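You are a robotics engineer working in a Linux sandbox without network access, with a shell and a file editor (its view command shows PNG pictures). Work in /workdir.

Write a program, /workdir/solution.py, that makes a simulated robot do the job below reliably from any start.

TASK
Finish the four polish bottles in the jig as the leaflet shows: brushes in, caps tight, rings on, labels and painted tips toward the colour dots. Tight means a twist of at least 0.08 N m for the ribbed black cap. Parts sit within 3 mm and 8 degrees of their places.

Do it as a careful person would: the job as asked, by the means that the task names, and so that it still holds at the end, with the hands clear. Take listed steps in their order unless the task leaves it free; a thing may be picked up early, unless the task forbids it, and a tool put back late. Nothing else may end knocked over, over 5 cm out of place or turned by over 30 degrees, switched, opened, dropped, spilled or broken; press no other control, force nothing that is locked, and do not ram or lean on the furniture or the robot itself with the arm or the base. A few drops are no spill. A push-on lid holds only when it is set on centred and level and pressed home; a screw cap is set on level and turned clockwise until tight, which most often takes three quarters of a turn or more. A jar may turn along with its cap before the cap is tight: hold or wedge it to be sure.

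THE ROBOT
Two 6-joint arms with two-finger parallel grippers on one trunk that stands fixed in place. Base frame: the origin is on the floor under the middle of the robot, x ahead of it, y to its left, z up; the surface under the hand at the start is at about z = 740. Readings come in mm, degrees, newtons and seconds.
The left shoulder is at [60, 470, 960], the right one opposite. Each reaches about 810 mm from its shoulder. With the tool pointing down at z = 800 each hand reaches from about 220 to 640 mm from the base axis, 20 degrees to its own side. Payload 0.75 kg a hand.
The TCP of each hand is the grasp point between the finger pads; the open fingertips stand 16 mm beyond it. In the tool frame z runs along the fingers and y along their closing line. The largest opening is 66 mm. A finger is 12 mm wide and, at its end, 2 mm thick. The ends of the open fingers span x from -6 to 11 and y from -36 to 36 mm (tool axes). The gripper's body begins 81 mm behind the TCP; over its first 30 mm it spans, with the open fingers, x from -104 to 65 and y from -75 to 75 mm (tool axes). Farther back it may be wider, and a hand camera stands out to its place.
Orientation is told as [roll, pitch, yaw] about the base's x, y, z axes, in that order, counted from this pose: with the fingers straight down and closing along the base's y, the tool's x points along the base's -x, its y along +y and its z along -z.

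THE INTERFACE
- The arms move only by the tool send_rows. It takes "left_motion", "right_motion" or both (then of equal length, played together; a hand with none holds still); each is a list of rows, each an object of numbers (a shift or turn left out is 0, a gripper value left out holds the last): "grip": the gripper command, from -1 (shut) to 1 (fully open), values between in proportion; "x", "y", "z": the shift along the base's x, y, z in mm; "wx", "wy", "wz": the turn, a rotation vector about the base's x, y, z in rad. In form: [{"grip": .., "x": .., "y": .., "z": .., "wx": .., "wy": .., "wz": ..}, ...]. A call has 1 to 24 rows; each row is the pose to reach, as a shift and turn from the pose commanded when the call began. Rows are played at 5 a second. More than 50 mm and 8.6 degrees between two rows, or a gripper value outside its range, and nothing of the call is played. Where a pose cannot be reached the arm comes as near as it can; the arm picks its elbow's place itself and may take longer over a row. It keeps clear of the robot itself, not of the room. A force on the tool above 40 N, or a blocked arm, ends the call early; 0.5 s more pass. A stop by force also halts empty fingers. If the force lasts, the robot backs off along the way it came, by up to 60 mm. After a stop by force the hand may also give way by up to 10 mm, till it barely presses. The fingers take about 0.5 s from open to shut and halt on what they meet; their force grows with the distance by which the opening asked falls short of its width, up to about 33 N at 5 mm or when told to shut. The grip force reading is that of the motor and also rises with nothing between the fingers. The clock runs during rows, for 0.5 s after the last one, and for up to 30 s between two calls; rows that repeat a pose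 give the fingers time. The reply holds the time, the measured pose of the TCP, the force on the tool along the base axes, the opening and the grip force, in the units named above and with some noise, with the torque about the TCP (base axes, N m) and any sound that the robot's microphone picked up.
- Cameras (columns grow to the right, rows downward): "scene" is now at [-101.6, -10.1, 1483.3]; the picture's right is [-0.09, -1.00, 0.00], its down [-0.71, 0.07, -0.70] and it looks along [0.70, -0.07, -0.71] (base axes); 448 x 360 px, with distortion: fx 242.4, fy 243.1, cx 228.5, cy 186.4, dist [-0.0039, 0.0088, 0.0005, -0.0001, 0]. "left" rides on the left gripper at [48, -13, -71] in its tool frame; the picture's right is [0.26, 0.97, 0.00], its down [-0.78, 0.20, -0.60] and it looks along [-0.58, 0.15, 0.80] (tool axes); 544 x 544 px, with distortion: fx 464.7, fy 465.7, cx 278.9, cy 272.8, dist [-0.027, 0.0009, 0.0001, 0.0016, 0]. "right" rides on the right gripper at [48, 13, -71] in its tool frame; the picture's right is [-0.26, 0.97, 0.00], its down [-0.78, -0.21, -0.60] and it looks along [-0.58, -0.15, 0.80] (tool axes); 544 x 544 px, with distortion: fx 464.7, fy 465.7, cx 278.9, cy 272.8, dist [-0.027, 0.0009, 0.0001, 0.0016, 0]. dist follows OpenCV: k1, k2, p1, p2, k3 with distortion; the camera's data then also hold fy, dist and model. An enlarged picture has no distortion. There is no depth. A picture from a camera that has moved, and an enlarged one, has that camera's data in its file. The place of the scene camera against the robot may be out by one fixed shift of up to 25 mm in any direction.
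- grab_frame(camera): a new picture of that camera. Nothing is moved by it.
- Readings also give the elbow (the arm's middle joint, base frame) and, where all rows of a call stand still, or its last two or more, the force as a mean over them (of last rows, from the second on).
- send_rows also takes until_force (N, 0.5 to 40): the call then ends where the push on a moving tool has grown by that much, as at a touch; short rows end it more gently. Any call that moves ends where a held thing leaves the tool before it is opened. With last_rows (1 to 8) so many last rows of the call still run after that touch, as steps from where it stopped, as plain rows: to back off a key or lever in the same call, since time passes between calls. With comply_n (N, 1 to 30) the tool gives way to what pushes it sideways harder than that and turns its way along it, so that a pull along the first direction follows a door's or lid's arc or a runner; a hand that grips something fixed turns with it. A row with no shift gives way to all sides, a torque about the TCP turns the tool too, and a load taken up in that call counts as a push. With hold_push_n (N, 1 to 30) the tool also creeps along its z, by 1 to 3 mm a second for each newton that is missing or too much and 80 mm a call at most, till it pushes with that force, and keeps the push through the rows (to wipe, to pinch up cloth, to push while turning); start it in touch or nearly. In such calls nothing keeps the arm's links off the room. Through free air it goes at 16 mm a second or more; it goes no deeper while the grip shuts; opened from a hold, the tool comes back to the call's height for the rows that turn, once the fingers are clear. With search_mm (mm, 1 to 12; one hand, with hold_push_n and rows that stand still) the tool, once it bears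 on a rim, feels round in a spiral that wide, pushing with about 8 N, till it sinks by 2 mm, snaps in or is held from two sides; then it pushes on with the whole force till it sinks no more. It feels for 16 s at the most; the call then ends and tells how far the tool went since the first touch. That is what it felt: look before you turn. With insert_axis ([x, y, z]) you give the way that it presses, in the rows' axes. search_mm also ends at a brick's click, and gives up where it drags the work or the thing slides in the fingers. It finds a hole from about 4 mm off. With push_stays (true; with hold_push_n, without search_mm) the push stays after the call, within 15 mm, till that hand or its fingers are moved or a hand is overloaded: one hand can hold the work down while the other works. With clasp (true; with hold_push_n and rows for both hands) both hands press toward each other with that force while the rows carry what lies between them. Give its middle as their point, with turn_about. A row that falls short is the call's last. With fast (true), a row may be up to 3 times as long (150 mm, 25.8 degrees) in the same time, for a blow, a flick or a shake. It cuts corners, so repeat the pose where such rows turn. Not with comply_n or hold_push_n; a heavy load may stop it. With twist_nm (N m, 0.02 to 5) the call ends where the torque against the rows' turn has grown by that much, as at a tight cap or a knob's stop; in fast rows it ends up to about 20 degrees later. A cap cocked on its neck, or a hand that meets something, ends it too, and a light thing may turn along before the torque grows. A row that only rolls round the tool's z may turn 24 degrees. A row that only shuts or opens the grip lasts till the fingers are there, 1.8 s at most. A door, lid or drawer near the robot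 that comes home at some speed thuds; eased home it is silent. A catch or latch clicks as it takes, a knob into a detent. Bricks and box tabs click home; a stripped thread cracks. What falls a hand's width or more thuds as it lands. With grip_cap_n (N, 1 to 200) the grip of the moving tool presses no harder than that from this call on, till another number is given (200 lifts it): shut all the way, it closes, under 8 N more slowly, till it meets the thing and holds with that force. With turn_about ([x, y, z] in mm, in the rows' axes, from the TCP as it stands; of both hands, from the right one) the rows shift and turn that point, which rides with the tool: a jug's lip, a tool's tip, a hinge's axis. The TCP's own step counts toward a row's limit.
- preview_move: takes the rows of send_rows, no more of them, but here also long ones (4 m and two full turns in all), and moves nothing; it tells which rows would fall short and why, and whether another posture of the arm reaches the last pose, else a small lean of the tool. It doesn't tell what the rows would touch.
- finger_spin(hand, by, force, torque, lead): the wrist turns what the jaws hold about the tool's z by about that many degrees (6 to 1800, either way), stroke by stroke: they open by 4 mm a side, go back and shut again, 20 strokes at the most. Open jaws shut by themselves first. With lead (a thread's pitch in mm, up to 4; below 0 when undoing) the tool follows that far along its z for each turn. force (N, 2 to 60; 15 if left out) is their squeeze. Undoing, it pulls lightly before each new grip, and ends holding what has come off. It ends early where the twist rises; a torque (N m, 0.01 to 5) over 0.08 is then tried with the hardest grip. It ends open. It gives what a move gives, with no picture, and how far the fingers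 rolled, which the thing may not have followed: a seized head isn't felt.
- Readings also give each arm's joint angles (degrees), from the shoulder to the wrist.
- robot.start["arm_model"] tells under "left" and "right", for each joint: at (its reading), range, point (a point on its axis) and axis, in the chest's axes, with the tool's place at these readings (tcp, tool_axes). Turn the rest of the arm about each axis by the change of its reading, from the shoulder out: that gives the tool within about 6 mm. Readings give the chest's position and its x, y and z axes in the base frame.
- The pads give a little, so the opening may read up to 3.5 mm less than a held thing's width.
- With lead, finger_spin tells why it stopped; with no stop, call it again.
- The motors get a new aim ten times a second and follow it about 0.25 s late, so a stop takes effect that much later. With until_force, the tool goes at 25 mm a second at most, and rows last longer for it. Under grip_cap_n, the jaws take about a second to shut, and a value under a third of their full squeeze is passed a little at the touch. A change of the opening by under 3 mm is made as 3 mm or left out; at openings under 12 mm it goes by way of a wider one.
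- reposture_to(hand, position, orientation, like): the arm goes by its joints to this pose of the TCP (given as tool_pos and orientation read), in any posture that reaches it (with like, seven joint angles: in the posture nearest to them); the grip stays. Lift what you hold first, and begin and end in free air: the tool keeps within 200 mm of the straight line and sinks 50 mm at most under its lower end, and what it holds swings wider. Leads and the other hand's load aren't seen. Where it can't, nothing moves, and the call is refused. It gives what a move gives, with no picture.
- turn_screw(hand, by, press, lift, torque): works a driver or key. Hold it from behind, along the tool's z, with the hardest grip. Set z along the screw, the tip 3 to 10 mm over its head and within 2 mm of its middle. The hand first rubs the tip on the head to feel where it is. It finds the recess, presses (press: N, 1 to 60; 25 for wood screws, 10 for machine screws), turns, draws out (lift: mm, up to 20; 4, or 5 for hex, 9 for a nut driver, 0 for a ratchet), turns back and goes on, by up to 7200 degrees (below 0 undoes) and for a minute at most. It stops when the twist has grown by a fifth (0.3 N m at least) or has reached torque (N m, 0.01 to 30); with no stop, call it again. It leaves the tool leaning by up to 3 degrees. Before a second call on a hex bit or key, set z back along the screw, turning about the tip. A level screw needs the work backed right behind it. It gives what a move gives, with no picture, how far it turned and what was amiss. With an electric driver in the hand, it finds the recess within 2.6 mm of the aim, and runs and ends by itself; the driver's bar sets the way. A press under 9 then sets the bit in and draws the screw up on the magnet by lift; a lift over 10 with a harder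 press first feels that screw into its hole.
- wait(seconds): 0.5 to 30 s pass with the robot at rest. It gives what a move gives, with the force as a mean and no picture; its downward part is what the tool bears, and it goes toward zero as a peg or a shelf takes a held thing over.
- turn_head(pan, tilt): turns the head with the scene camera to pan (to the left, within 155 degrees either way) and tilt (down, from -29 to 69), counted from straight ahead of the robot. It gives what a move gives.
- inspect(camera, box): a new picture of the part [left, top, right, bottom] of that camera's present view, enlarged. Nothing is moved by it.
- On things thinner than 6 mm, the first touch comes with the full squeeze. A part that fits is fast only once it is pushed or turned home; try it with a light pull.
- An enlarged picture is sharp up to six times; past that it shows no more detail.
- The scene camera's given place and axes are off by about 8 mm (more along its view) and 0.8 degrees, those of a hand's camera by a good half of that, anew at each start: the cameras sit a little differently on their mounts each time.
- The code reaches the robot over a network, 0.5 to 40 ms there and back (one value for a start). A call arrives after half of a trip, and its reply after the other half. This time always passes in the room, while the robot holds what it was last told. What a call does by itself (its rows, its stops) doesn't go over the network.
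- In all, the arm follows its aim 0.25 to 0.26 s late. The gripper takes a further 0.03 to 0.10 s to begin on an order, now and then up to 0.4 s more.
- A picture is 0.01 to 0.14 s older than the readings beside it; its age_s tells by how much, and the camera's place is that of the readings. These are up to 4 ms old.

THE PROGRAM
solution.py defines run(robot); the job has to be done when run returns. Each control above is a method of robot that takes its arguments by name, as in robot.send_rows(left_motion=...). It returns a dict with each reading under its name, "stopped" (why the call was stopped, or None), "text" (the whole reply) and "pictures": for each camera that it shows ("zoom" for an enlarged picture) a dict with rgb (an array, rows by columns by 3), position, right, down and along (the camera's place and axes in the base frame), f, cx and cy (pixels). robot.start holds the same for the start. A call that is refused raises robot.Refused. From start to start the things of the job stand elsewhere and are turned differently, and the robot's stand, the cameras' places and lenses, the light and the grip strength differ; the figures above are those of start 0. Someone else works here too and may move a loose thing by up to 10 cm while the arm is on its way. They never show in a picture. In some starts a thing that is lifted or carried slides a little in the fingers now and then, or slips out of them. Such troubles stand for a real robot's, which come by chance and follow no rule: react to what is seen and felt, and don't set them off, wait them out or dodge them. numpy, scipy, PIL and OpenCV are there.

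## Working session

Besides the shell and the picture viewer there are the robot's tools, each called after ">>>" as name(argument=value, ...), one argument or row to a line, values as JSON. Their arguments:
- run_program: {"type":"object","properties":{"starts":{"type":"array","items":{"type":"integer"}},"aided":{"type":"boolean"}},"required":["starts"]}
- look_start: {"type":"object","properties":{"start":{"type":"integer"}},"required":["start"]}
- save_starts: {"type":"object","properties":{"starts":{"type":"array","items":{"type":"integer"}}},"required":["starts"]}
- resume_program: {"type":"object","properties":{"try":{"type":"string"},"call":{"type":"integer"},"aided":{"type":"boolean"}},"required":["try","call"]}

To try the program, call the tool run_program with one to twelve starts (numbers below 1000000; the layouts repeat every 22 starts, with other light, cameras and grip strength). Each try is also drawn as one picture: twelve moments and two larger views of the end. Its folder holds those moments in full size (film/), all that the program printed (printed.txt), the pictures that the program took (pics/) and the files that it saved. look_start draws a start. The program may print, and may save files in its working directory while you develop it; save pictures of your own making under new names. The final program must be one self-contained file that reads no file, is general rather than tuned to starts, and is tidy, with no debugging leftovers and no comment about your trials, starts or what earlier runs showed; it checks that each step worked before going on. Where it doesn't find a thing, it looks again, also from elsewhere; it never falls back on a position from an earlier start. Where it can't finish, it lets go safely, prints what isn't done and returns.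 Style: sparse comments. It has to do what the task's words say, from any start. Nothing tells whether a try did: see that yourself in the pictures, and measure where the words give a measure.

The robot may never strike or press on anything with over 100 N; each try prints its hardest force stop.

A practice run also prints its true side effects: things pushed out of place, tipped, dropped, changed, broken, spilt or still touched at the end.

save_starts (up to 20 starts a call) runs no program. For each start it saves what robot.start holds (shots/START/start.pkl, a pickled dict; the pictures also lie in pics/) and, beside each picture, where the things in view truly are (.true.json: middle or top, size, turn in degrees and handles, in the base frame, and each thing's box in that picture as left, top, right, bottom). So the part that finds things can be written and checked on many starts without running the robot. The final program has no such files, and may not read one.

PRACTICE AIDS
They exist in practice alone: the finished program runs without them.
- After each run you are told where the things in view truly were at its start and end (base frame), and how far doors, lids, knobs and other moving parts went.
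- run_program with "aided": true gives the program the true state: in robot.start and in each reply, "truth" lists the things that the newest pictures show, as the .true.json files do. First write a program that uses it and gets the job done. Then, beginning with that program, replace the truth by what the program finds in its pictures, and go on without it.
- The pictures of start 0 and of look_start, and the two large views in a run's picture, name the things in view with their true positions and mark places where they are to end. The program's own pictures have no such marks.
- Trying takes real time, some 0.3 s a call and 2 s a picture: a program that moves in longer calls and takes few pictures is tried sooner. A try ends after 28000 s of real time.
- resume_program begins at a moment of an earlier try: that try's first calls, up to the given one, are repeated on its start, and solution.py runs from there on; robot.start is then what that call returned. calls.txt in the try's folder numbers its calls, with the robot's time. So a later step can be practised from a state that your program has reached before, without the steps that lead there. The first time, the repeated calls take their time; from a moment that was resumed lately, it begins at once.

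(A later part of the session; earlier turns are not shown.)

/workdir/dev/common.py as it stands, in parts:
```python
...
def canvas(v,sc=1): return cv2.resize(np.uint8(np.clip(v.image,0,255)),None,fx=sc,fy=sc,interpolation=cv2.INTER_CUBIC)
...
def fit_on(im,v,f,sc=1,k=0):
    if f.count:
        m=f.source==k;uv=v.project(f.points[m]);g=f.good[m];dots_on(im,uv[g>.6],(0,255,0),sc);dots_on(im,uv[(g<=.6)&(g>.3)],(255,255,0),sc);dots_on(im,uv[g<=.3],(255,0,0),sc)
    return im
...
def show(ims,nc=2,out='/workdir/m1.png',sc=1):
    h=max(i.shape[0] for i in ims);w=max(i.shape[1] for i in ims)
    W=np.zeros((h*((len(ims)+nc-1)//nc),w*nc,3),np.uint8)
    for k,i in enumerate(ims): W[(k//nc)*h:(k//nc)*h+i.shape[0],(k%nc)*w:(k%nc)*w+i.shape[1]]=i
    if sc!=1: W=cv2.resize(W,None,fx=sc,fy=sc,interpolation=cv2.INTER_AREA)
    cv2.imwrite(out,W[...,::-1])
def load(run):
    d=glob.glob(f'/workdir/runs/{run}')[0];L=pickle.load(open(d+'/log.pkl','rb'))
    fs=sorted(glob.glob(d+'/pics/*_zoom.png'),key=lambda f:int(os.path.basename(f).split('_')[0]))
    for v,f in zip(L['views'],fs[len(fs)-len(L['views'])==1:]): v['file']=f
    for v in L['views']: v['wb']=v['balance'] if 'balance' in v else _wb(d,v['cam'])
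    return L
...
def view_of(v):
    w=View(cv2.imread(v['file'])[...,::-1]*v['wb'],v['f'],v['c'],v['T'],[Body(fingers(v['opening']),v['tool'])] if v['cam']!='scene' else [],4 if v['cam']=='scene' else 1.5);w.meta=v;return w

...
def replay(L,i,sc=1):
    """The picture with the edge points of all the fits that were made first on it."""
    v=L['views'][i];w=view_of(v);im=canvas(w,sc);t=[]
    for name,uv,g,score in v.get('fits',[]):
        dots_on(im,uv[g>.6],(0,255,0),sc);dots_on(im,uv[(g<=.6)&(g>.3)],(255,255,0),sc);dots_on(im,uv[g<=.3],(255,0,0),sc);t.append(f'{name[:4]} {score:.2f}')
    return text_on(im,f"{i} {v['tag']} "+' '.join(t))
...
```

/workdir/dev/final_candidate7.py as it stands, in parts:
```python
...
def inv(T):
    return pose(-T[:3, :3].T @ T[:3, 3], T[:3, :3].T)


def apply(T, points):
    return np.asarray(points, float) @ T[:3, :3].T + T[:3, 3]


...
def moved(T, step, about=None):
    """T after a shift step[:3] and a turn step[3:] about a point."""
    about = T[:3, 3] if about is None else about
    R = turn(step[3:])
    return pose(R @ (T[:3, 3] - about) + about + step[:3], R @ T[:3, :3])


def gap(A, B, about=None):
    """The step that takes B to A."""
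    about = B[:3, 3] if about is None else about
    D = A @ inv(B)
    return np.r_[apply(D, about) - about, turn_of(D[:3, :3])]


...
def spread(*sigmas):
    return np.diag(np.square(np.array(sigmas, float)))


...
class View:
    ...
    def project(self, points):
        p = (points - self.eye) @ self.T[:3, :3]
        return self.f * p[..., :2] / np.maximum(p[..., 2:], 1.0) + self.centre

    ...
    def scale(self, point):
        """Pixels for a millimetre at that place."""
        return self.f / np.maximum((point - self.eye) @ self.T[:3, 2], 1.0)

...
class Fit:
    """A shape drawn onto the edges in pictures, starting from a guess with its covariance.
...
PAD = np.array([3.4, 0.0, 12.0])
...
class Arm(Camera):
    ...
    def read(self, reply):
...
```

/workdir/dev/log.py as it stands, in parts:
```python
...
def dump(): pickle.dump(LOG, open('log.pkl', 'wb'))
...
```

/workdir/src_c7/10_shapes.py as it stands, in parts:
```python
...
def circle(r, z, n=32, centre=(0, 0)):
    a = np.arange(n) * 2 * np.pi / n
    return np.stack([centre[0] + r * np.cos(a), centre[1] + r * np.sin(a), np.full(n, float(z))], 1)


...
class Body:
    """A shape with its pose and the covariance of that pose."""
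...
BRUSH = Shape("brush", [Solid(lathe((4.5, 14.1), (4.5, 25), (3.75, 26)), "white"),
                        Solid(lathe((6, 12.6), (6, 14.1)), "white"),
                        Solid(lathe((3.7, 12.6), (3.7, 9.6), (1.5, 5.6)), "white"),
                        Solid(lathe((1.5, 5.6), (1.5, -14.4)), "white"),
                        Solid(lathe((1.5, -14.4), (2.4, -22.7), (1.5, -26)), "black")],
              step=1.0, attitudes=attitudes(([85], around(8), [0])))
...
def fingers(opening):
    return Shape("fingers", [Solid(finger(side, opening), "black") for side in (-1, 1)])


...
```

```bash
cd /workdir && cat > dev/t18a.py <<'E'
from common import *
L=load('078_start2526')
ims=[]
for n in (457,463):
    d=pickle.load(open(f'runs/078_start2526/load_{n}.pkl','rb'))
    v=view_of(L['views'][d['v']])
    tool,held=d['tool'],d['held']
    if d['cam']=='scene': v.screens=[Body(fingers(d['opening']),tool)]
    axes = block_diag(tool[:3, :3], tool[:3, :3])
    cov = axes @ spread(3, 0.5, 3, 1.5, 6, 1.5) @ axes.T
    steps = [(np.zeros(6),2)]+[(np.r_[0, 0, 0, Y * swing],4.5) for swing in range(-77, 78, 7)]+[(np.r_[x, 0, z, 0, 0, 0],4.5) for x, z, _ in circle(7, 0, 6)]
    fits=[]
    for s,r in steps:
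        f=Fit([v],BRUSH,tool@moved(held,s,PAD),cov,(),r); f.worth=f.score*(f.count>=28)-0.05*any(s)-abs(s[4])/500; f.s=s; fits.append(f)
    print(n,d['cam'],d['opening'],'held',held[:3,3],held[:3,2])
    print(' first',fits[0].score,fits[0].count)
    fits2=sorted(fits,key=lambda f:-f.worth)
    for f in fits2[:4]: print('  ',f.s,round(f.score,2),f.count,gap(inv(tool)@f.T,held))
    c=v.project(apply(tool@held,Z*-5)); 
    h=int(45*v.scale(tool[:3,3])); sc=max(1,int(600/(2*h)))
    for f in (None,fits2[0]):
        im=canvas(v,sc)
        if f: fit_on(im,v,f,sc)
        x,y=(c*sc).astype(int); H=h*sc
        ims.append(im[max(y-H,0):y+H,max(x-H,0):x+H])
show(ims,2)
E
cd dev && cd .. && PYTHONPATH=dev python3 dev/t18a.py; sed -n 1,187p src/10_shapes.py | grep -n -i "brush" 
```

```text
106:SEATS = {"bottle": 0.0, "brush": 11.4, "cap": 38.0, "ring": 17.0}
149:BRUSH = Shape("brush", [Solid(lathe((4.5, 14.1), (4.5, 25), (3.75, 26)), "white"),
157:BRUSH_BOARD = Shape("board", [Solid(block((-135, 135), (-70, 70), (-8, 0), 1), "wood", rooted=True),Traceback (most recent call last):
  File "/workdir/dev/t18a.py", line 1, in <module>
    from common import *
  File "/workdir/dev/common.py", line 6, in <module>
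    if int(os.path.basename(_f)[:2])<=89: exec(compile(open(_f).read().replace('self.poses = [moved(self.T, slip) for slip in slips]','self.poses = [moved(self.T, slip) for slip in slips]; self.points, self.source, self.good = points, source, good'),_f,'exec'))
                                          ~~~~^^^^^^^^^^^^^^^^^^^^^^^^^^^^^^^^^^^^^^^^^^^^^^^^^^^^^^^^^^^^^^^^^^^^^^^^^^^^^^^^^^^^^^^^^^^^^^^^^^^^^^^^^^^^^^^^^^^^^^^^^^^^^^^^^^^^^^^^^^^^^^^^^^^^^^^^^^^^^^^^^^^^^^^^^^^^^^^^^^^^^^^^^^^^^^^^^^^^^^^^^^^^^^^^^^^^^^^
  File "/workdir/src/00_base.py", line 12, in <module>
    import cv2
ModuleNotFoundError: No module named 'cv2'
```

```bash
cd /workdir && python3 dev/t18a.py; sed -n 100,187p src/10_shapes.py
```

```text
457 right 7.6 held [-14.52  -0.    26.13] [ 0.81  0.   -0.59]
 first 0.5598867161621027 10
   [  0.   0.   0.  -0. -63.  -0.] 0.32 31 [  0.49  -0.4  -25.69  -0.08 -61.64  -0.8 ]
   [  0.   0.   0.  -0. -70.  -0.] 0.29 32 [  1.09  -0.15 -27.18  -0.03 -68.31  -0.68]
   [  0.   0.   0.  -0. -77.  -0.] 0.25 33 [  1.82  -0.02 -28.28  -0.01 -73.95  -1.12]
   [ 0.  0.  0.  0. 49.  0.] 0.18 37 [14.96  0.44  9.56  0.74 53.    0.35]
463 right 7.6 held [-14.52  -0.    26.13] [ 0.81  0.   -0.59]
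 first 0.5387133251882424 10
   [  0.   0.   0.  -0. -63.  -0.] 0.3 31 [  0.16  -0.38 -25.25  -0.03 -62.96  -0.29]
   [  0.   0.   0.  -0. -70.  -0.] 0.3 30 [  0.66  -0.03 -26.44  -0.08 -66.78  -1.38]
   [ 0.  0.  0.  0. 49.  0.] 0.2 35 [14.31  0.38  9.55  0.84 51.7   0.47]
   [  0.   0.   0.  -0. -77.  -0.] 0.2 45 [  1.6   -0.   -27.68   0.01 -77.03  -0.33]


JIG_TOP = TABLE + 25
POCKET_DEPTH = 16.0
POCKETS = np.array([((i - 1.5) * 72, 3, 0) for i in range(4)])
BOTTLE_SEATS = POCKETS + Z * (24 - POCKET_DEPTH)
SEATS = {"bottle": 0.0, "brush": 11.4, "cap": 38.0, "ring": 17.0}
DOTS = POCKETS + (-18, -26, 0)
JIG = Shape("jig", [Solid(block((-150, 150), (-33, 33), (-25, 0)), traced=False, rooted=True)],
            [Mark(square(0, 0, 150, 33, 0), step=5)]
            + [Mark(square(x, y, 14.85, 14.85, 0), step=3.3) for x, y, _ in POCKETS]
            + [Mark(circle(6.9, 0, 20, dot), tone=colour) for dot, colour in zip(DOTS, COLOURS)])


def attitudes(*groups):
    return np.array([turn(Z * azimuth) @ turn(Y * tilt) @ turn(Z * spin)
                     for tilts, azimuths, spins in groups for tilt, azimuth, spin in grid(tilts, azimuths, spins)])


def around(step, end=360):
    return np.arange(0, end, step)


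BOTTLE_ATTITUDES = attitudes(([0], around(10, 90), [0]), ([90], around(12), [0]),
                             ([22, 48, 70], around(20), [0, 30, 60]))
RING_ATTITUDES = attitudes(([0, 180], around(15), [0]), ([25], around(60), around(20)),
                           ([90], around(20), [16, 164]))
LABEL = np.array([(-10, -14.2, -6.6), (10, -14.2, -6.6), (10, -14.2, 7.4), (-10, -14.2, 7.4)])


def bottle(colour, labelled=False):
    """The label is on its -y face."""
    solids = [Solid(block((-14, 14), (-14, 14), (-24, 12), 3), colour), Solid(lathe((6.2, 12.5), (6.2, 24)), "white")]
    marks = [Mark(circle(4.2, 24, 16))] + [Mark(LABEL, -Y, "white")] * labelled
    return Shape("bottle", solids, marks, attitudes=BOTTLE_ATTITUDES)


def ring(colour):
    """The painted tip points along -y."""
    edge = ((5.4, -14), (6.3, -16.5), (6.8, -20), (6.5, -29), (5.1, -32.4), (2.7, -35.2), (0.6, -36.6), (0, -14))
    nail = [(side * x, y, 5.4 - 3.4 * (x / 6.8) ** 2) for x, y in edge for side in (-1, 1)]
    marks = [Mark(circle(10.9, z)[::-1], tone=colour, window=(10.9, -z)) for z in (-5, 5)]
    return Shape("ring", [Solid(lathe((14, -5), (14, 5)), colour), Solid(nail, colour)], marks,
                 attitudes=RING_ATTITUDES)


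CAP = Shape("cap", [Solid(lathe((9.9, -18), (9.9, 15.4), (8.9, 18)), "black")],
            [Mark(circle(8.9, 18, 16)), Mark(circle(6.6, -18, 16)[::-1], -Z, "black")],
            attitudes=attitudes(([0], [0], [0]), ([90], around(10, 180), [0]), ([68], around(20), [0])))
BRUSH = Shape("brush", [Solid(lathe((4.5, 14.1), (4.5, 25), (3.75, 26)), "white"),
                        Solid(lathe((6, 12.6), (6, 14.1)), "white"),
                        Solid(lathe((3.7, 12.6), (3.7, 9.6), (1.5, 5.6)), "white"),
                        Solid(lathe((1.5, 5.6), (1.5, -14.4)), "white"),
                        Solid(lathe((1.5, -14.4), (2.4, -22.7), (1.5, -26)), "black")],
              step=1.0, attitudes=attitudes(([85], around(8), [0])))
BRISTLES = Z * -20.5
BOTTLE_BOARD = Shape("board", [Solid(block((-135, 135), (-75, 75), (-8, 0), 1), "wood", rooted=True)], step=6)
BRUSH_BOARD = Shape("board", [Solid(block((-135, 135), (-70, 70), (-8, 0), 1), "wood", rooted=True),
                              Solid(block((-125, 125), (21, 51), (0, 42)), "wood", traced=False)],
                    [Mark(square(0, 36, 125, 15, 42), step=6)], step=6)
RACK_HOLES = np.array([(x, 36, 29.4) for x in (-99, -33, 33, 99)])


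def finger(side, opening):
    h = opening / 2
    corners = np.vstack([grid((-1.6, 8.4), (h, h + 1.8), (16,)), grid((-28.6, 28), (h + 7.5,), (-60,)),
                         grid((-25, 23.6), (h + 35.3,), (-60,))])
    return corners * (1, side, 1)


def fingers(opening):
    return Shape("fingers", [Solid(finger(side, opening), "black") for side in (-1, 1)])


HAND_BODY = np.vstack([skin((-30, 30), (-78, 78), (-105, -78), 24), skin((40, 68), (-27, 27), (-100, -70), 24),
                       skin((-115, -30), (-27, 27), (-145, -100), 30), circle(42, -150, 8), circle(42, -210, 8),
                       grid(range(-108, -40, 13), range(-24, 25, 12), [-90])])


def finger_points(opening):
    points = []
    for side in (-1, 1):
        tip, root = finger(side, opening).reshape(2, 2, 2, 3)
        root = root.swapaxes(0, 1)
        for z in (16, 11, 6, 0, -7, -15, -24, -35, -48, -60):
            back, front = tip + (root - tip) * (16 - z) / 76
            points += [back + (front - back) * k for k in np.linspace(0, 1, 4)]
    return np.vstack(points)
```

View /workdir/m1.png

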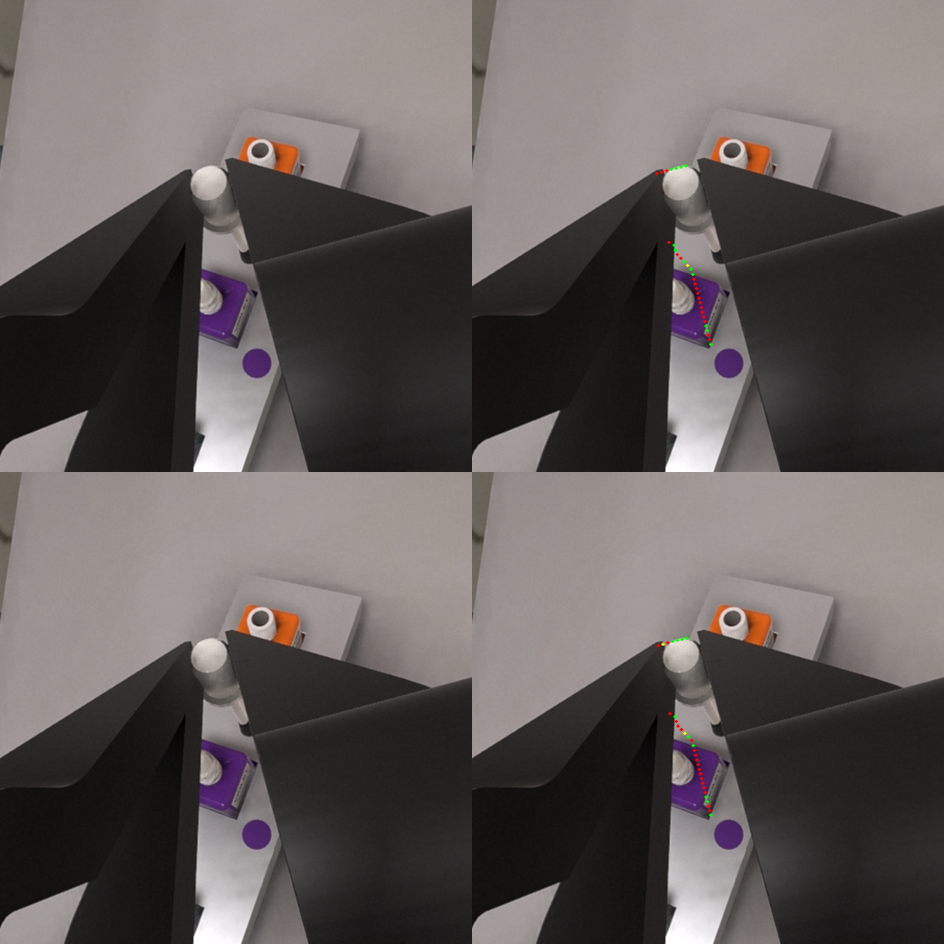

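```bash
cd /workdir && ls runs/078_start2526/*.pkl; grep -n -i "sight_load\|NONE\|show_load" runs/078_start2526/log.txt | tail -30; sed -n 300,330p src/60_job.py; cat src/45_grasps.py
```

```text
runs/078_start2526/load_349.pkl
runs/078_start2526/load_384.pkl
runs/078_start2526/load_417.pkl
runs/078_start2526/load_457.pkl
runs/078_start2526/load_463.pkl
runs/078_start2526/log.pkl
runs/078_start2526/state_126.pkl
runs/078_start2526/state_153.pkl
runs/078_start2526/state_198.pkl
runs/078_start2526/state_203.pkl
runs/078_start2526/state_240.pkl
runs/078_start2526/state_244.pkl
runs/078_start2526/state_269.pkl
runs/078_start2526/state_295.pkl
runs/078_start2526/state_299.pkl
runs/078_start2526/state_328.pkl
runs/078_start2526/state_332.pkl
runs/078_start2526/state_365.pkl
runs/078_start2526/state_368.pkl
runs/078_start2526/state_399.pkl
runs/078_start2526/state_402.pkl
runs/078_start2526/state_42.pkl
runs/078_start2526/state_435.pkl
runs/078_start2526/state_438.pkl
runs/078_start2526/state_479.pkl
runs/078_start2526/state_482.pkl
runs/078_start2526/state_483.pkl
19:[145 263s v46] sight_load 0.94 n39 [ 0.3  0.  -2.1 -0.  -0.1 -0.6] 
25:[173 326s v51] sight_load 0.79 n113 [-1.1  0.2  0.7  0.3  0.2 -0.1] 
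27:[182 338s v52] sight_load 0.78 n113 [-0. -0.  0. -0. -0. -0.] 
34:[224 416s v57] sight_load 0.81 n112 [ 0.1  0.3 -0.6 -0.5  0.3  0.2] 
42:[261 488s v62] sight_load 0.66 n120 [ 0.4  0.3 -0.6 -0.6  0.3 -0.2] 
46:[280 517s v64] sight_load 0.75 n110 [-0.1  0.3 -0.4 -0.3  0.1  0.2] 
53:[315 577s v70] sight_load 0.63 n113 [ 0.6  0.3 -0.4  0.4  0.4 -0.2] 
60:[349 638s v75] sight_load 0.72 n37 [-1.4 -0.3  5.  -0.7  0.2  0. ] SLID 
67:[384 694s v80] sight_load 0.72 n51 [ 0.3  0.1 -1.  -0.8 -0.1  0.2] 
74:[417 745s v85] sight_load 0.84 n69 [ 0.7 -0.2  0.3  0.7 -0.4 -0.2] 
81:[457 822s v90] sight_load NONE 
83:[463 836s v92] sight_load NONE 
    def outlook(self, arm, gate, slot):
        """Joint angles near a pose at which the slot and enough of the jig show past the fingers and their load."""
        own = np.vstack([circle(r, z, 8, POCKETS[slot]) for r, z in ((15, 20), (6, 32), (20, 0))])
        marks = apply(self.jig.T, np.vstack([own] + [mark.points for mark in JIG.marks]))
        shifts = np.vstack([Z * 8] + [circle(r, z, 8) for r, z in ((22, 12), (44, 18), (44, 45), (70, 45))])
        tools = poses_from(gate[:3, 3] + shifts, gate[:3, :3])
        q, costs = arm.joints(tools), norm(shifts) / 200 + 0.3 * arm.load.tries * self.random.random(len(tools))
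        costs += 5 * ramp(room(tools, self.riders(arm), self.obstacles()), 8, 4) + 10 * ~within_limits(q)
        for i, tool in enumerate(tools):
            screens = [Body(fingers(arm.opening), tool), Body(arm.load.shape, tool @ arm.held), STAND]
            shown = np.all(np.abs(arm.pixel(apply(arm.tool() @ inv(tool), marks)) / arm.size - 0.5) < 0.5, 1)
            shown &= ~hidden(apply(tool, arm.mount()[:3, 3]), marks, screens)
            costs[i] += 1 - shown[:len(own)].mean() + ramp(shown[len(own):].sum(), 130, 50)
        return q[costs.argmin()]

    def rock(self, arm, T, point):
        """Keeps a light push on a part that has snagged and works it sideways till it sinks on."""
        back = unit(arm.miss(T, point)[:2])
        aside = back[::-1] * (1, -1)
        for step in (back * 6, aside * 5, aside * -10, aside * 5 - back * 11, back * 5):
            before = arm.miss(T, point)[2]
            arm.nudge(np.r_[step, arm.push() - 5, 0, 0, 0], point, 3)
            if arm.miss(T, point)[2] > before + 2:
                return True
        return False

    def take_aim(self, arm, slot, above):
        """Brings the held part near its place and measures both; tells the tool pose that seats it."""
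        part, shown = arm.load, False
        for _ in range(3):
            held, target = arm.held, self.easiest(arm, self.goals(part.kind, slot))


# ------------------------------------------------------------------ grasps

TILTS = np.arange(-135, 136, 9)
HOVER = 50.0
STAND_OFF = pose(Z * -45)


def pinches(shape, closings, width, holds):
    """Tool poses in the thing's frame for each closing line and each (contact, depth, cost)."""
    axes = np.array([turn(y * tilt) @ np.stack([np.cross(y, z), y, z], 1)
                     for y in closings for z in [X if abs(y[2]) > 0.5 else -Z]
                     for tilt in (around(9) if abs(y[2]) > 0.5 else TILTS)])
    found = []
    for contact, depth, cost in holds:
        tools = poses_from(np.array(contact) - axes @ (PAD[0], 0, depth), axes)
        points = carried(tools, finger_points(width + 1.5))
        clear = np.min([solid.distance(points).min(1) for solid in shape.solids], 0) > 0
        found.append((tools[clear], np.full(clear.sum(), width), np.full(clear.sum(), float(cost))))
    return found


@functools.cache
def grasps(kind):
    """Tool poses in the part's frame, the widths that they hold and how much they are to be avoided."""
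    def level(*azimuths):
        return [turn(Z * azimuth) @ X for azimuth in azimuths]

    if kind == "bottle":
        shape = bottle(None)
        found = (pinches(shape, level(*around(90)), 28.0, [(Z * 3, 9.5, 0), (Z * -3, 8, 0.2), (Z * 5, 12, 0.6)])
                 + pinches(shape, level(*around(15)), 12.4, [(Z * 18.5, 12, 2.0)])
                 + pinches(shape, (Z, -Z), 48.0, [(Z * 0, 9, 1.0)]))
    elif kind == "cap":
        found = (pinches(CAP, level(*around(15)), 19.8, [(Z * 5, 7, 0), (Z * 2, 11, 0.3)])
                 + pinches(CAP, (Z, -Z), 36.0, [(Z * 0, 10, 1.0)]))
        for tools, _, costs in found:
            costs += 1.5 * (angle(tools[:, :3, :3] @ (LENS - PAD), Z) < 10)  # seen end on, its tilt would not show
    elif kind == "ring":
        found = []
        for azimuth in range(-48, 49, 12):
            skew = abs(azimuth) / 70
            holds = [(Z * 0, 12.7, skew), (Z * 1.5, 13, skew + 0.5), (Z * 2.5, 14, skew + 1.2)]
            found += pinches(ring(None), level(azimuth, azimuth + 180), 28.0, holds)
        found += pinches(ring(None), (Y, -Y), 50.6, [((0, -11.3, 4), 10.5, 5.0)])
    else:
        found = pinches(BRUSH, level(*around(15)), 9.0, [(Z * 20.5, 11.5, 0), (Z * 21.5, 13, 0.4), (Z * 21, 14.5, 1.5)])
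        for tools, _, costs in found:
            costs += 3.5 * (tools[:, 2, 0] > 0.2)  # the head would hide the stem from the hand's camera
    return tuple(np.concatenate(column) for column in zip(*found))


def hand_points(opening):
    return np.vstack([finger_points(opening), HAND_BODY])


def hull(points):
    return points[ConvexHull(points).vertices]


def hemmed(tools, costs, bodies, points=HAND_BODY[::3]):
    """The costs of tool poses, raised where the back of the hand comes near something."""
    ok = np.isfinite(costs)
    spare = room(tools[ok], points, bodies, 20)
    costs[ok] += np.where(spare < 6, np.inf, 2 * ramp(spare, 20, 6))
    return costs


def strain(arm, tools, rise=25.0):
    """How awkward tool poses are; infinite if they, or those somewhat above, are out of reach."""
    q, above = arm.joints(tools), arm.joints(shifted(tools, Z * np.array(rise)[..., None]))
    spare = np.minimum(q - JOINT_LOW, JOINT_HIGH - q)
    tilt = angle(tools[..., :3, 2], -Z)
    cost = (ramp(spare, 15, 0).sum(-1) + 2 * ramp(above[..., 2], 38, 24) + (tilt / 50) ** 2
            + ramp(tools[..., 2, 0], 0, -0.7) + np.abs(q[..., 5]) / 400 + np.abs(q[..., 3]) / 90)
    ok = within_limits(q) & within_limits(above) & (tilt < 75)
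    ok[ok] = (tools[ok][:, 2, :3] @ hull(hand_points(20)).T).min(1) + tools[ok][:, 2, 3] > TABLE + 1
    return np.where(ok, cost, np.inf)


def blindness(arm, tools):
    """How badly the hand's camera looks down on what the fingers hold."""
    slant = angle(tools[..., :3, :3] @ (arm.mount()[:3, 3] - PAD), Z)
    return np.where(slant > 62, np.inf, 2 * ramp(slant, 42, 62))


def crowding(tool, width, bodies, back):
    """The best opening for coming to a pose from that far back, and how tight it is; infinite if it hits."""
    best = (np.inf, None)
    poses = np.array([tool] + [shifted(tool, Z * 5 + back * share) for share in (0, 0.3, 0.6, 1)])
    for extra in (16, 8):
        opening = min(width + extra, 66)
        d = distances(carried(poses, hand_points(opening)), bodies, 12)
        if d.min() > 0.5:
            fine = len(finger_points(opening))
            cost = 1.5 * ramp(d[1:, :fine].min(), 5.5, 0) + 2 * ramp(d[:, fine:].min(), 12, 0) + 0.8 * (extra < 10)
            best = min(best, (cost, opening), key=lambda option: option[0])
            if cost < 0.8:
                break
    return best


def resting(part, spot, R):
    T = pose((*spot, 0), R)
    return shifted(T, Z * (TABLE - apply(T, part.shape.points)[:, 2].min()))


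def stages(part, spots):
    """Poses in which a part can be put down for a new grasp."""
    kinds = [np.eye(3)] * (part.kind != "brush")
    if part.kind == "cap" and part.T[2, 2] < -0.7:
        kinds.append(turn(X * 180))
    if part.kind == "brush" or (part.kind != "ring" and part.T[2, 2] < 0.7):
        lowest = min(range(4), key=lambda k: quarter(part.T, k)[2, 0])
        kinds.append(turn(Y * 90) @ turn(Z * -90 * lowest))
    return np.array([resting(part, spot, turn(Z * yaw) @ R) for spot in spots for R in kinds for yaw in around(18)])


class Move:
    """One grasp and the pose to which it carries the part."""

    def __init__(self, arm, reach, grasp, width, opening, target, final, cost):
        self.arm, self.reach, self.grasp, self.width, self.opening = arm, reach, grasp, width, opening
        self.target, self.final, self.cost = target, final, cost


def plan_move(arm, part, goals, spots, bodies, rise, slant=0.0, direct=True):
    """The first move of the cheapest way to one of the goals, or None. The grasp may be askew by the slant."""
    tools, widths, flaws = grasps(part.kind)
    if max(part.tries, part.grasped) > 3:  # after failures, other directions get their turn
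        flaws = flaws + 1 + np.sin(tools[:, :3, 2] @ np.random.default_rng(part.tries + part.grasped).normal(0, 3, 3))
    askew = [np.eye(4)] if not slant else [inv(part.T) @ moved(part.T, np.r_[0, 0, 0, axis * slant])
                                           for axis in (X, -X, Y, -Y, Z, -Z)]
    targets = np.concatenate([goals, stages(part, spots).reshape(-1, 4, 4)])
    final = np.arange(len(targets)) < len(goals)
    poses = targets[:, None] @ tools
    heights, weights = np.where(final, HOVER, 25)[:, None], np.where(final, 1.5, 0.7)[:, None]
    placing = hemmed(poses, weights * strain(arm, poses, heights), bodies)
    placing[final] += blindness(arm, poses[final])
    onward = np.where(final, 0, np.inf)
    for _ in range(2):
        onward[~final] = (placing[~final] + flaws + (placing + onward[:, None]).min(0)).min(1) + 2.5
    if not direct:
        onward[final] = np.inf
    placing = placing + onward[:, None]
    poses = part.T @ np.array(askew)[:, None] @ tools
    picking = np.where(within_limits(arm.joints(poses @ STAND_OFF)), strain(arm, poses, rise) + flaws, np.inf)
    total = picking + placing.min(0)
    best = None
    for variant, i in zip(*np.unravel_index(np.argsort(total, axis=None)[:500], total.shape)):
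        if total[variant, i] >= (best.cost if best else np.inf):
            break
        reach = askew[variant] @ tools[i]
        tool = part.T @ reach
        tight, opening = crowding(tool, widths[i] + slant / 3, bodies, -tool[:3, 2] * 40)
        for k in np.argsort(placing[:, i])[:6 * (opening is not None)]:
            cost = picking[variant, i] + tight + placing[k, i]
            if cost < (best.cost if best else np.inf):
                cost += crowding(targets[k] @ tools[i], widths[i] - 6, bodies, Z * 40)[0]
            if cost < (best.cost if best else np.inf):
                best = Move(arm, reach, tools[i], widths[i], opening, targets[k], final[k], cost)
    return best


# ------------------------------------------------------- drawing the jig near

SHOULDERS = np.array([(60, 470), (60, -470)])
JIG_RIM = np.vstack([grid(np.linspace(-150, 150, 9), (-33, 33)), grid((-150, 150), (0,))])


def plane(states, points):
    """Points of the jig for states of x, y and yaw in radians."""
    c, s = np.cos(states[..., None, 2]), np.sin(states[..., None, 2])
    x, y = points[..., 0], points[..., 1]
    return np.stack([c * x - s * y, s * x + c * y], -1) + states[..., None, :2]


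def state_of(T):
    return np.r_[T[:2, 3], np.radians(heading(T[:3, 0]))]


def remoteness(states):
    """By how many millimetres the jig misses a place where the arms can work upright over all its pockets."""
    pockets = plane(states, POCKETS)
    reach = norm(pockets[..., None, :] - SHOULDERS)
    return (np.maximum(reach.min(-1).max(-1) - 555, 0) + np.maximum(reach.max((-1, -2)) - 645, 0)
            + np.maximum(305 - pockets[..., 0].min(-1), 0))


def dragged(states, pins, ends, spin_radius, steps=10):
    """The states through which the jig slides while a pin in it is drawn straight to a point."""
    track = []
    for left in range(steps, 0, -1):
        arm = plane(states, pins[:, None])[:, 0] - states[:, :2]
        step = (ends - states[:, :2] - arm) / left
        shift = ((spin_radius ** 2 * step + arm * np.sum(arm * step, 1, keepdims=True))
                 / (spin_radius ** 2 + np.sum(arm ** 2, 1, keepdims=True)))
        states = states + np.c_[shift, (arm[:, 0] * shift[:, 1] - arm[:, 1] * shift[:, 0]) / spin_radius ** 2]
        track.append(states)
    return np.array(track)


def clearance_from(bodies):
    """A function that tells, for states of the jig, how far it is from the bodies."""
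    taken = np.ones((300, 400), np.uint8)
    for body in bodies:
        for solid in body.shape.solids:
            stamp(taken, (apply(body.T, solid.points)[:, 1::-1] + (600, 0)) / 3, 0)
    free = 3 * (cv2.distanceTransform(taken, cv2.DIST_L2, 3) - cv2.distanceTransform(1 - taken, cv2.DIST_L2, 3))

    def clearance(states):
        cells = np.int32((plane(states, JIG_RIM) + (0, 600)) / 3 + 0.5)
        return free[np.clip(cells[..., 0], 0, 299), np.clip(cells[..., 1], 0, 399)].min(-1)

    return clearance


def cheapest(states, costs, count=30):
    """The numbers of the cheapest states that differ from each other, the best first."""
    order = np.argsort(costs)
    _, distinct = np.unique(np.round(states[order] / (35, 35, 0.3)), axis=0, return_index=True)
    return order[np.sort(distinct)[:count]]


def plan_pull(T, slots, bodies):
    """The first of the pulls that bring the jig near: the arm's number, the pocket and where it is drawn to."""
    caps = [body for body in bodies if body.shape is CAP]  # they roll far at the lightest touch
    berths = ((clearance_from(bodies), 18, 12), (clearance_from(caps), 36, 7))
    steps = np.vstack([circle(length, 0, 24) for length in (30, 55, 85, 120, 160, 200)])[:, :2]
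    states, spent, firsts, best = state_of(T)[None], np.zeros(1), None, (np.inf, None)
    for _ in range(4):
        parent, slot, step = np.int32(grid(range(len(states)), slots, range(len(steps)))).T
        starts = plane(states[parent], POCKETS[slot, None])[:, 0]
        ends = starts + steps[step]
        reach = np.maximum(*(norm(points[:, None] - SHOULDERS) for points in (starts, ends)))
        keep = (reach.min(1) < 650) & (starts[:, 0] > 222) & (ends[:, 0] > 250) & (ends[:, 0] < 580)
        parent, slot, step, ends, reach = (column[keep] for column in (parent, slot, step, ends, reach))
        tracks = np.array([dragged(states[parent], POCKETS[slot], ends, radius) for radius in (80, 110)])
        squeeze, gain = 0.0, np.outer(np.linspace(0, 0.2, 10), norm(steps[step]))
        for clearance, berth, weight in berths:
            wanted = np.minimum(clearance(states)[parent] + gain, berth)
            squeeze = squeeze + weight * np.maximum(wanted - clearance(tracks), 0).mean(1).max(0)
        spent = (spent[parent] + 12 + 0.04 * norm(steps[step]) + squeeze + 0.3 * np.maximum(reach.min(1) - 600, 0)
                 + 40 * np.abs(tracks[0, -1, :, 2] - tracks[1, -1, :, 2])
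                 + 10 * np.abs(tracks[0, -1, :, 2] - states[parent, 2]))
        firsts = np.c_[reach.argmin(1), slot, ends] if firsts is None else firsts[parent]
        states = tracks[:, -1].mean(0)
        total = spent + 1.5 * remoteness(states)
        beam = cheapest(states, total)
        if not len(beam):
            break
        best = min(best, (total[beam[0]], firsts[beam[0]]), key=lambda option: option[0])
        states, spent, firsts = states[beam], spent[beam], firsts[beam]
    if best[1] is None:
        raise Trouble("the jig is out of reach")
    return int(best[1][0]), int(best[1][1]), best[1][2:]
```

```bash
cd /workdir && cat > dev/t18b.py <<'E'
from common import *
L=load('078_start2526')
ims=[]
for i in range(86,len(L['views'])):
    v=L['views'][i]; print(i,v['cam'],v['tag'],v['n'],[(f[0],round(f[3],2),len(f[1])) for f in v.get('fits',[])])
i=[i for i,v in enumerate(L['views']) if v['tag']=='show_load'][0]
v=view_of(L['views'][i]); print(v.size, v.f)
show([canvas(v),replay(L,i)],2)
E
python3 dev/t18b.py; sed -n 70,95p runs/078_start2526/log.txt; sed -n 1,110p src/30_arm.py
```

```text
86 right watch 442 [('board', np.float64(0.64), 39), ('board', np.float64(0.64), 39)]
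87 right watch 444 [('board', np.float64(0.69), 73), ('board', np.float64(0.69), 73)]
88 right grasp 449 [('brush', np.float64(0.87), 38), ('brush', np.float64(0.87), 40)]
89 right take_aim 457 []
90 scene show_load 460 [('fingers', np.float64(0.41), 167)]
91 right take_aim 463 [('jig', np.float64(0.91), 48), ('jig', np.float64(0.91), 48), ('jig', np.float64(0.91), 48), ('bottle', np.float64(0.84), 59)]
92 left watch 482 [('jig', np.float64(0.89), 112), ('jig', np.float64(0.89), 112), ('jig', np.float64(0.89), 112), ('bottle', np.float64(0.79), 49), ('brush', np.float64(0.71), 21), ('brush', np.float64(0.71), 21)]
[448 358] 1048.2
[402 716s v81] == advance ['brush', 1] real 351
[406 725s v83] locate whi-brush (662.4,-155.3,777.9) yaw -0 tilt 0.2 views 2 oriented True [([656.0, -156.0, 778.0], -93.0, 0)]
[406 725s v83] plan whi-brush right final True cost 4.5 w 9.0 open 25 tilt 27/27 to (362.3,24.7,784.4) yaw 23 tilt 0.0
[414 739s v84] grasp whi-brush (662.2,-155.8,778.0) yaw -1 tilt 0.2 opening 7.6 held [ 1.87 -0.    0.69]
[417 745s v85] sight_load 0.84 n69 [ 0.7 -0.2  0.3  0.7 -0.4 -0.2] 
[432 764s v85] lower short 1.3 miss [ 0.1 -0.7 -1.3 -0.3 -0.  -0.1] F [-3.2, -6.7, 9.8]
[438 775s v86] confirm OK whi-brush 2 [([356.0, 25.0, 785.0], -69.0, 0)] jig [([346.0, -10.0, 752.0], 68.0, 0)]
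[438 775s v86] == advance ['brush', 2] real 378
[444 791s v88] locate whi-brush (727.4,-156.0,777.3) yaw -0 tilt 0.1 views 2 oriented True [([722.0, -157.0, 778.0], -91.0, 0)]
[444 791s v88] plan whi-brush right final True cost 10.2 w 9.0 open 25 tilt 54/54 to (389.8,91.3,784.4) yaw 53 tilt 0.0
[454 816s v89] grasp whi-brush (728.1,-157.0,777.4) yaw 0 tilt 0.2 opening 7.6 held [-0.53 -0.    0.49]
[457 822s v90] sight_load NONE 
[457 822s v90]   errors right [ 0.21  0.29 -0.43 -0.56 -1.41 -2.56  0.38 -0.42  0.53 -2.8   0.48 -2.1   0.25  0.06  0.12]
[463 836s v92] sight_load NONE 
[463 836s v92]   errors right [ 0.21  0.29 -0.43 -0.56 -1.41 -2.56  0.38 -0.42  0.53 -2.8   0.48 -2.1   0.25  0.06  0.12]
[476 852s v92] lower short 0.6 miss [-1.5 -2.7 -0.6 -0.8  0.1  0.4] F [-6.5, -9.0, 11.6]
[482 865s v93] confirm OK whi-brush 3 [([384.0, 92.0, 785.0], -39.0, 0)] jig [([346.0, -10.0, 752.0], 68.0, 0)]
[482 865s v93] == advance ['brush', 3] real 416
[482 865s v93] == <lambda> [] real 416
[483 868s v93] == park [] real 417
[483 868s v93] == park [] real 417
[483 868s v93] END real 417 cpu 45


# ------------------------------------------------------- cameras and arms

def picture_pose(picture):
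    axes = np.array([picture[name] for name in ("right", "down", "along")], float).T
    return pose(picture["position"], Rotation.from_matrix(axes).as_matrix())


class Camera:
    """Subclasses tell where it is, given the errors found so far."""

    def __init__(self, robot, name, sigmas):
        self.robot, self.name, self.sigmas = robot, name, np.array(sigmas, float)
        self.errors, self.cov = np.zeros(len(sigmas)), np.diag(self.sigmas ** 2)
        self.lens = robot.start["pictures"][name]
        self.size = np.array(self.lens["rgb"].shape[1::-1])
        self.balance, self.q = white_balance(self.lens["rgb"]), None

    def screens(self):
        return []

    def pixel(self, point):
        p = apply(inv(self.place(self.q)), point)
        return self.lens["f"] * p[..., :2] / np.maximum(p[..., 2:], 1) + (self.lens["cx"], self.lens["cy"])

    def look(self, at=None, span=None):
        """The whole view, or the part of it that shows a ball of that radius."""
        corner, size = np.zeros(2), self.size
        if at is not None:
            depth = max(apply(inv(self.place(self.q)), at)[2], 1)
            size = self.size * np.clip(2 * span * self.lens["f"] / depth / self.size.min(), 1 / 6, 1)
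            corner = np.clip(self.pixel(at) - size / 2, 0, self.size - size)
        box = [int(v) for v in np.round(np.r_[corner, corner + size])]
        picture = self.robot.inspect(camera=self.name, box=box)["pictures"]["zoom"]
        view = View(picture["rgb"] * self.balance, picture["f"], (picture["cx"], picture["cy"]),
                    self.place(self.q), self.screens(), self.slop)
        view.camera, view.q = self, self.q
        return view

    def doubt(self, q, about):
        """Covariance of the pose that a thing at that place seems to have."""
        J = self.jacobian(q, about)
        return J @ self.cov @ J.T + self.jitter(q, about)

    def jitter(self, q, about):
        J = np.hstack([slides(np.eye(3)), screws(np.eye(3), self.place(q)[:3, 3], about)])
        return J @ spread(0.4, 0.4, 0.4, *[self.wobble] * 3) @ J.T


class Head(Camera):
    wobble, slop = 0.02, 4.0

    def __init__(self, robot):
        super().__init__(robot, "scene", [15, 15, 15, 0.8, 0.8, 0.8])
        self.given = picture_pose(self.lens)

    def place(self, q):
        return moved(self.given, self.errors)

    def jacobian(self, q, about):
        return np.hstack([slides(np.eye(3)), screws(np.eye(3), self.place(q)[:3, 3], about)])


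PAD = np.array([3.4, 0.0, 12.0])
LENS = np.array([48.05, 0.0, -70.95])
FRICTION = np.array([0.27, 0.68, 0.42, 0.12, 0.15, 0.27])
RUN_UP = np.array([0.4, 1.2, 0.6, 1.0, 1.2, 0.8])
GIVE = np.array([0.75, 0.16, 0.15, 0.75, 0.35, 0.0])


def sag(q):
    """How far the command has to lead each joint to bear the arm's weight."""
    T, places, axes = chain(q)
    links = ((1, 0.8, places[2] / 2), (2, 0.7, (places[2] + places[3]) / 2),
             (5, 0.9, places[3] + 90 * T[:3, 2] - 5 * T[:3, 0]))
    lean = np.cross(Z, axes)
    return GIVE * 9.81e-3 * sum(mass * np.sum((centre - places) * lean, 1) * (np.arange(6) <= last)
                                for last, mass, centre in links)


def yielding(q):
    """How far the joints and the fingertips give way for each newton on the tips."""
    T, places, axes = chain(q)
    levers = np.cross(axes, apply(T, PAD) - places)
    turns = GIVE[:, None] * levers / 1000
    return turns, levers.T @ np.radians(turns)


class Arm(Camera):
    """Its errors: six joint offsets, a shift of the shoulder, a step of the camera on its mount."""
    wobble, slop = 0.15, 1.5

    def __init__(self, robot, name):
        super().__init__(robot, name, [1.5, 1.5, 1.5, 3, 3, 3, 6, 6, 4, 4, 4, 4, 0.5, 0.5, 0.5])
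        self.side = 1 if name == "left" else -1
        self.shoulder = np.array([60.0, 470.0 * self.side, 960.0])
        self.read(robot.start)
        self.slack, self.grip, self.sighted = np.zeros(6), 1.0, False
        self.load = self.held = None
        self.order, self.spindle = self.lead(self.q), 0 * Z
        axes = self.nominal(self.q)[:3, :3].T @ picture_pose(self.lens)[:3, :3]
        self.given = pose(LENS - Y * 12.72 * self.side, axes)

    def read(self, reply):
        R = Rotation.from_euler("xyz", reply[self.name + "_orientation"], degrees=True).as_matrix() @ DOWN
        q = joints_for(pose(np.array(reply[self.name + "_tool_pos"]) - self.shoulder, R))
        told = np.array(reply[self.name + "_joint angles"])[[0, 1, 3, 4, 5, 6]]
        told = told * ((-1, 1, 1, -1, 1, -1) if self.side > 0 else 1)
        self.q = q if np.all(np.abs(q - told) < 1.5) else told
```

View /workdir/m1.png

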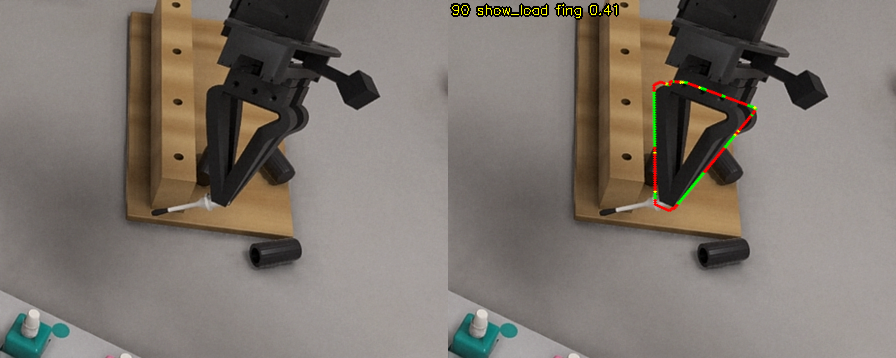

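```bash
cd /workdir && cat > dev/t18c.py <<'E'
from common import *
out=[]
for d in sorted(glob.glob('runs/*')):
    if not os.path.exists(d+'/log.pkl'): continue
    if not os.path.exists(d+'/log.txt') or 'sight_load NONE' not in open(d+'/log.txt').read(): continue
    try: L=load(os.path.basename(d))
    except Exception as e: continue
    for i,v in enumerate(L['views']):
        if v['tag']=='show_load' and 'file' in v:
            print(d,i,v['n'],[(f[0],round(float(f[3]),2),len(f[1])) for f in v.get('fits',[])], L['views'][i-1]['cam'],L['views'][i-1]['opening'])
            out.append((os.path.basename(d),i))
pickle.dump(out,open('dev/showloads.pkl','wb'))
E
timeout 300 python3 dev/t18c.py; ls runs/077_start2526/ | head; grep -n "" runs/077_start2526/calls.txt | sed -n 1,5p; grep -c "" runs/077_start2526/calls.txt; grep "inspect" runs/077_start2526/calls.txt | grep scene | head -60
```

```text
runs/035_start18 91 468 [('fingers', 0.41, 165)] right 7.6
runs/036_start18 91 471 [('fingers', 0.41, 165)] right 7.6
runs/037_start9 81 416 [('fingers', 0.46, 164)] right 7.6
runs/038_start20 195 551 [('fingers', 0.57, 168), ('brush', 0.9, 102)] right 7.5
runs/038_start20 198 565 [('fingers', 0.49, 166)] right 7.5
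runs/038_start20 205 607 [('fingers', 0.56, 168), ('brush', 0.92, 93)] right 7.5
runs/038_start20 212 657 [('fingers', 0.5, 165), ('brush', 0.94, 81)] right 7.5
runs/038_start20 215 676 [('fingers', 0.51, 165), ('brush', 0.94, 83)] right 7.5
runs/041_start101 80 422 [('fingers', 0.49, 163)] right 7.6
runs/041_start104 81 395 [('fingers', 0.51, 164), ('brush', 0.78, 78)] right 7.6
runs/041_start106 92 484 [('fingers', 0.38, 169)] right 7.6
runs/042_start108 69 373 [('fingers', 0.49, 166)] right 7.4
runs/043_start114 80 429 [('fingers', 0.46, 175)] right 7.6
runs/043_start120 81 440 [('fingers', 0.54, 167), ('brush', 0.89, 92)] right 7.8
runs/044_start126 75 383 [('fingers', 0.41, 163)] right 7.5
runs/044_start128 93 481 [('fingers', 0.37, 167)] right 7.5
runs/046_start135 61 293 [('fingers', 0.47, 163)] right 7.6
runs/047_start150 91 465 [('fingers', 0.39, 166)] right 7.5
runs/048_start158 82 445 [('fingers', 0.44, 174)] right 7.8
runs/061_start2115 76 413 [('fingers', 0.48, 163)] right 7.6
runs/061_start2130 93 460 [('fingers', 0.38, 165)] right 7.4
runs/066_start2215 47 182 [('fingers', 0.47, 176)] left 26.7
runs/071_start2420 67 296 [('fingers', 0.47, 167)] right 7.5
runs/071_start2440 69 376 [('fingers', 0.41, 167)] right 7.6
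runs/078_start2526 90 460 [('fingers', 0.41, 167)] right 7.6
calls.txt
film
film.png
pics
printed.txt
solution.py
1:1 2.4 s send_rows
2:2 4.7 s send_rows
3:3 4.7 s inspect
4:4 4.8 s inspect
5:5 9.5 s send_rows
2170
```

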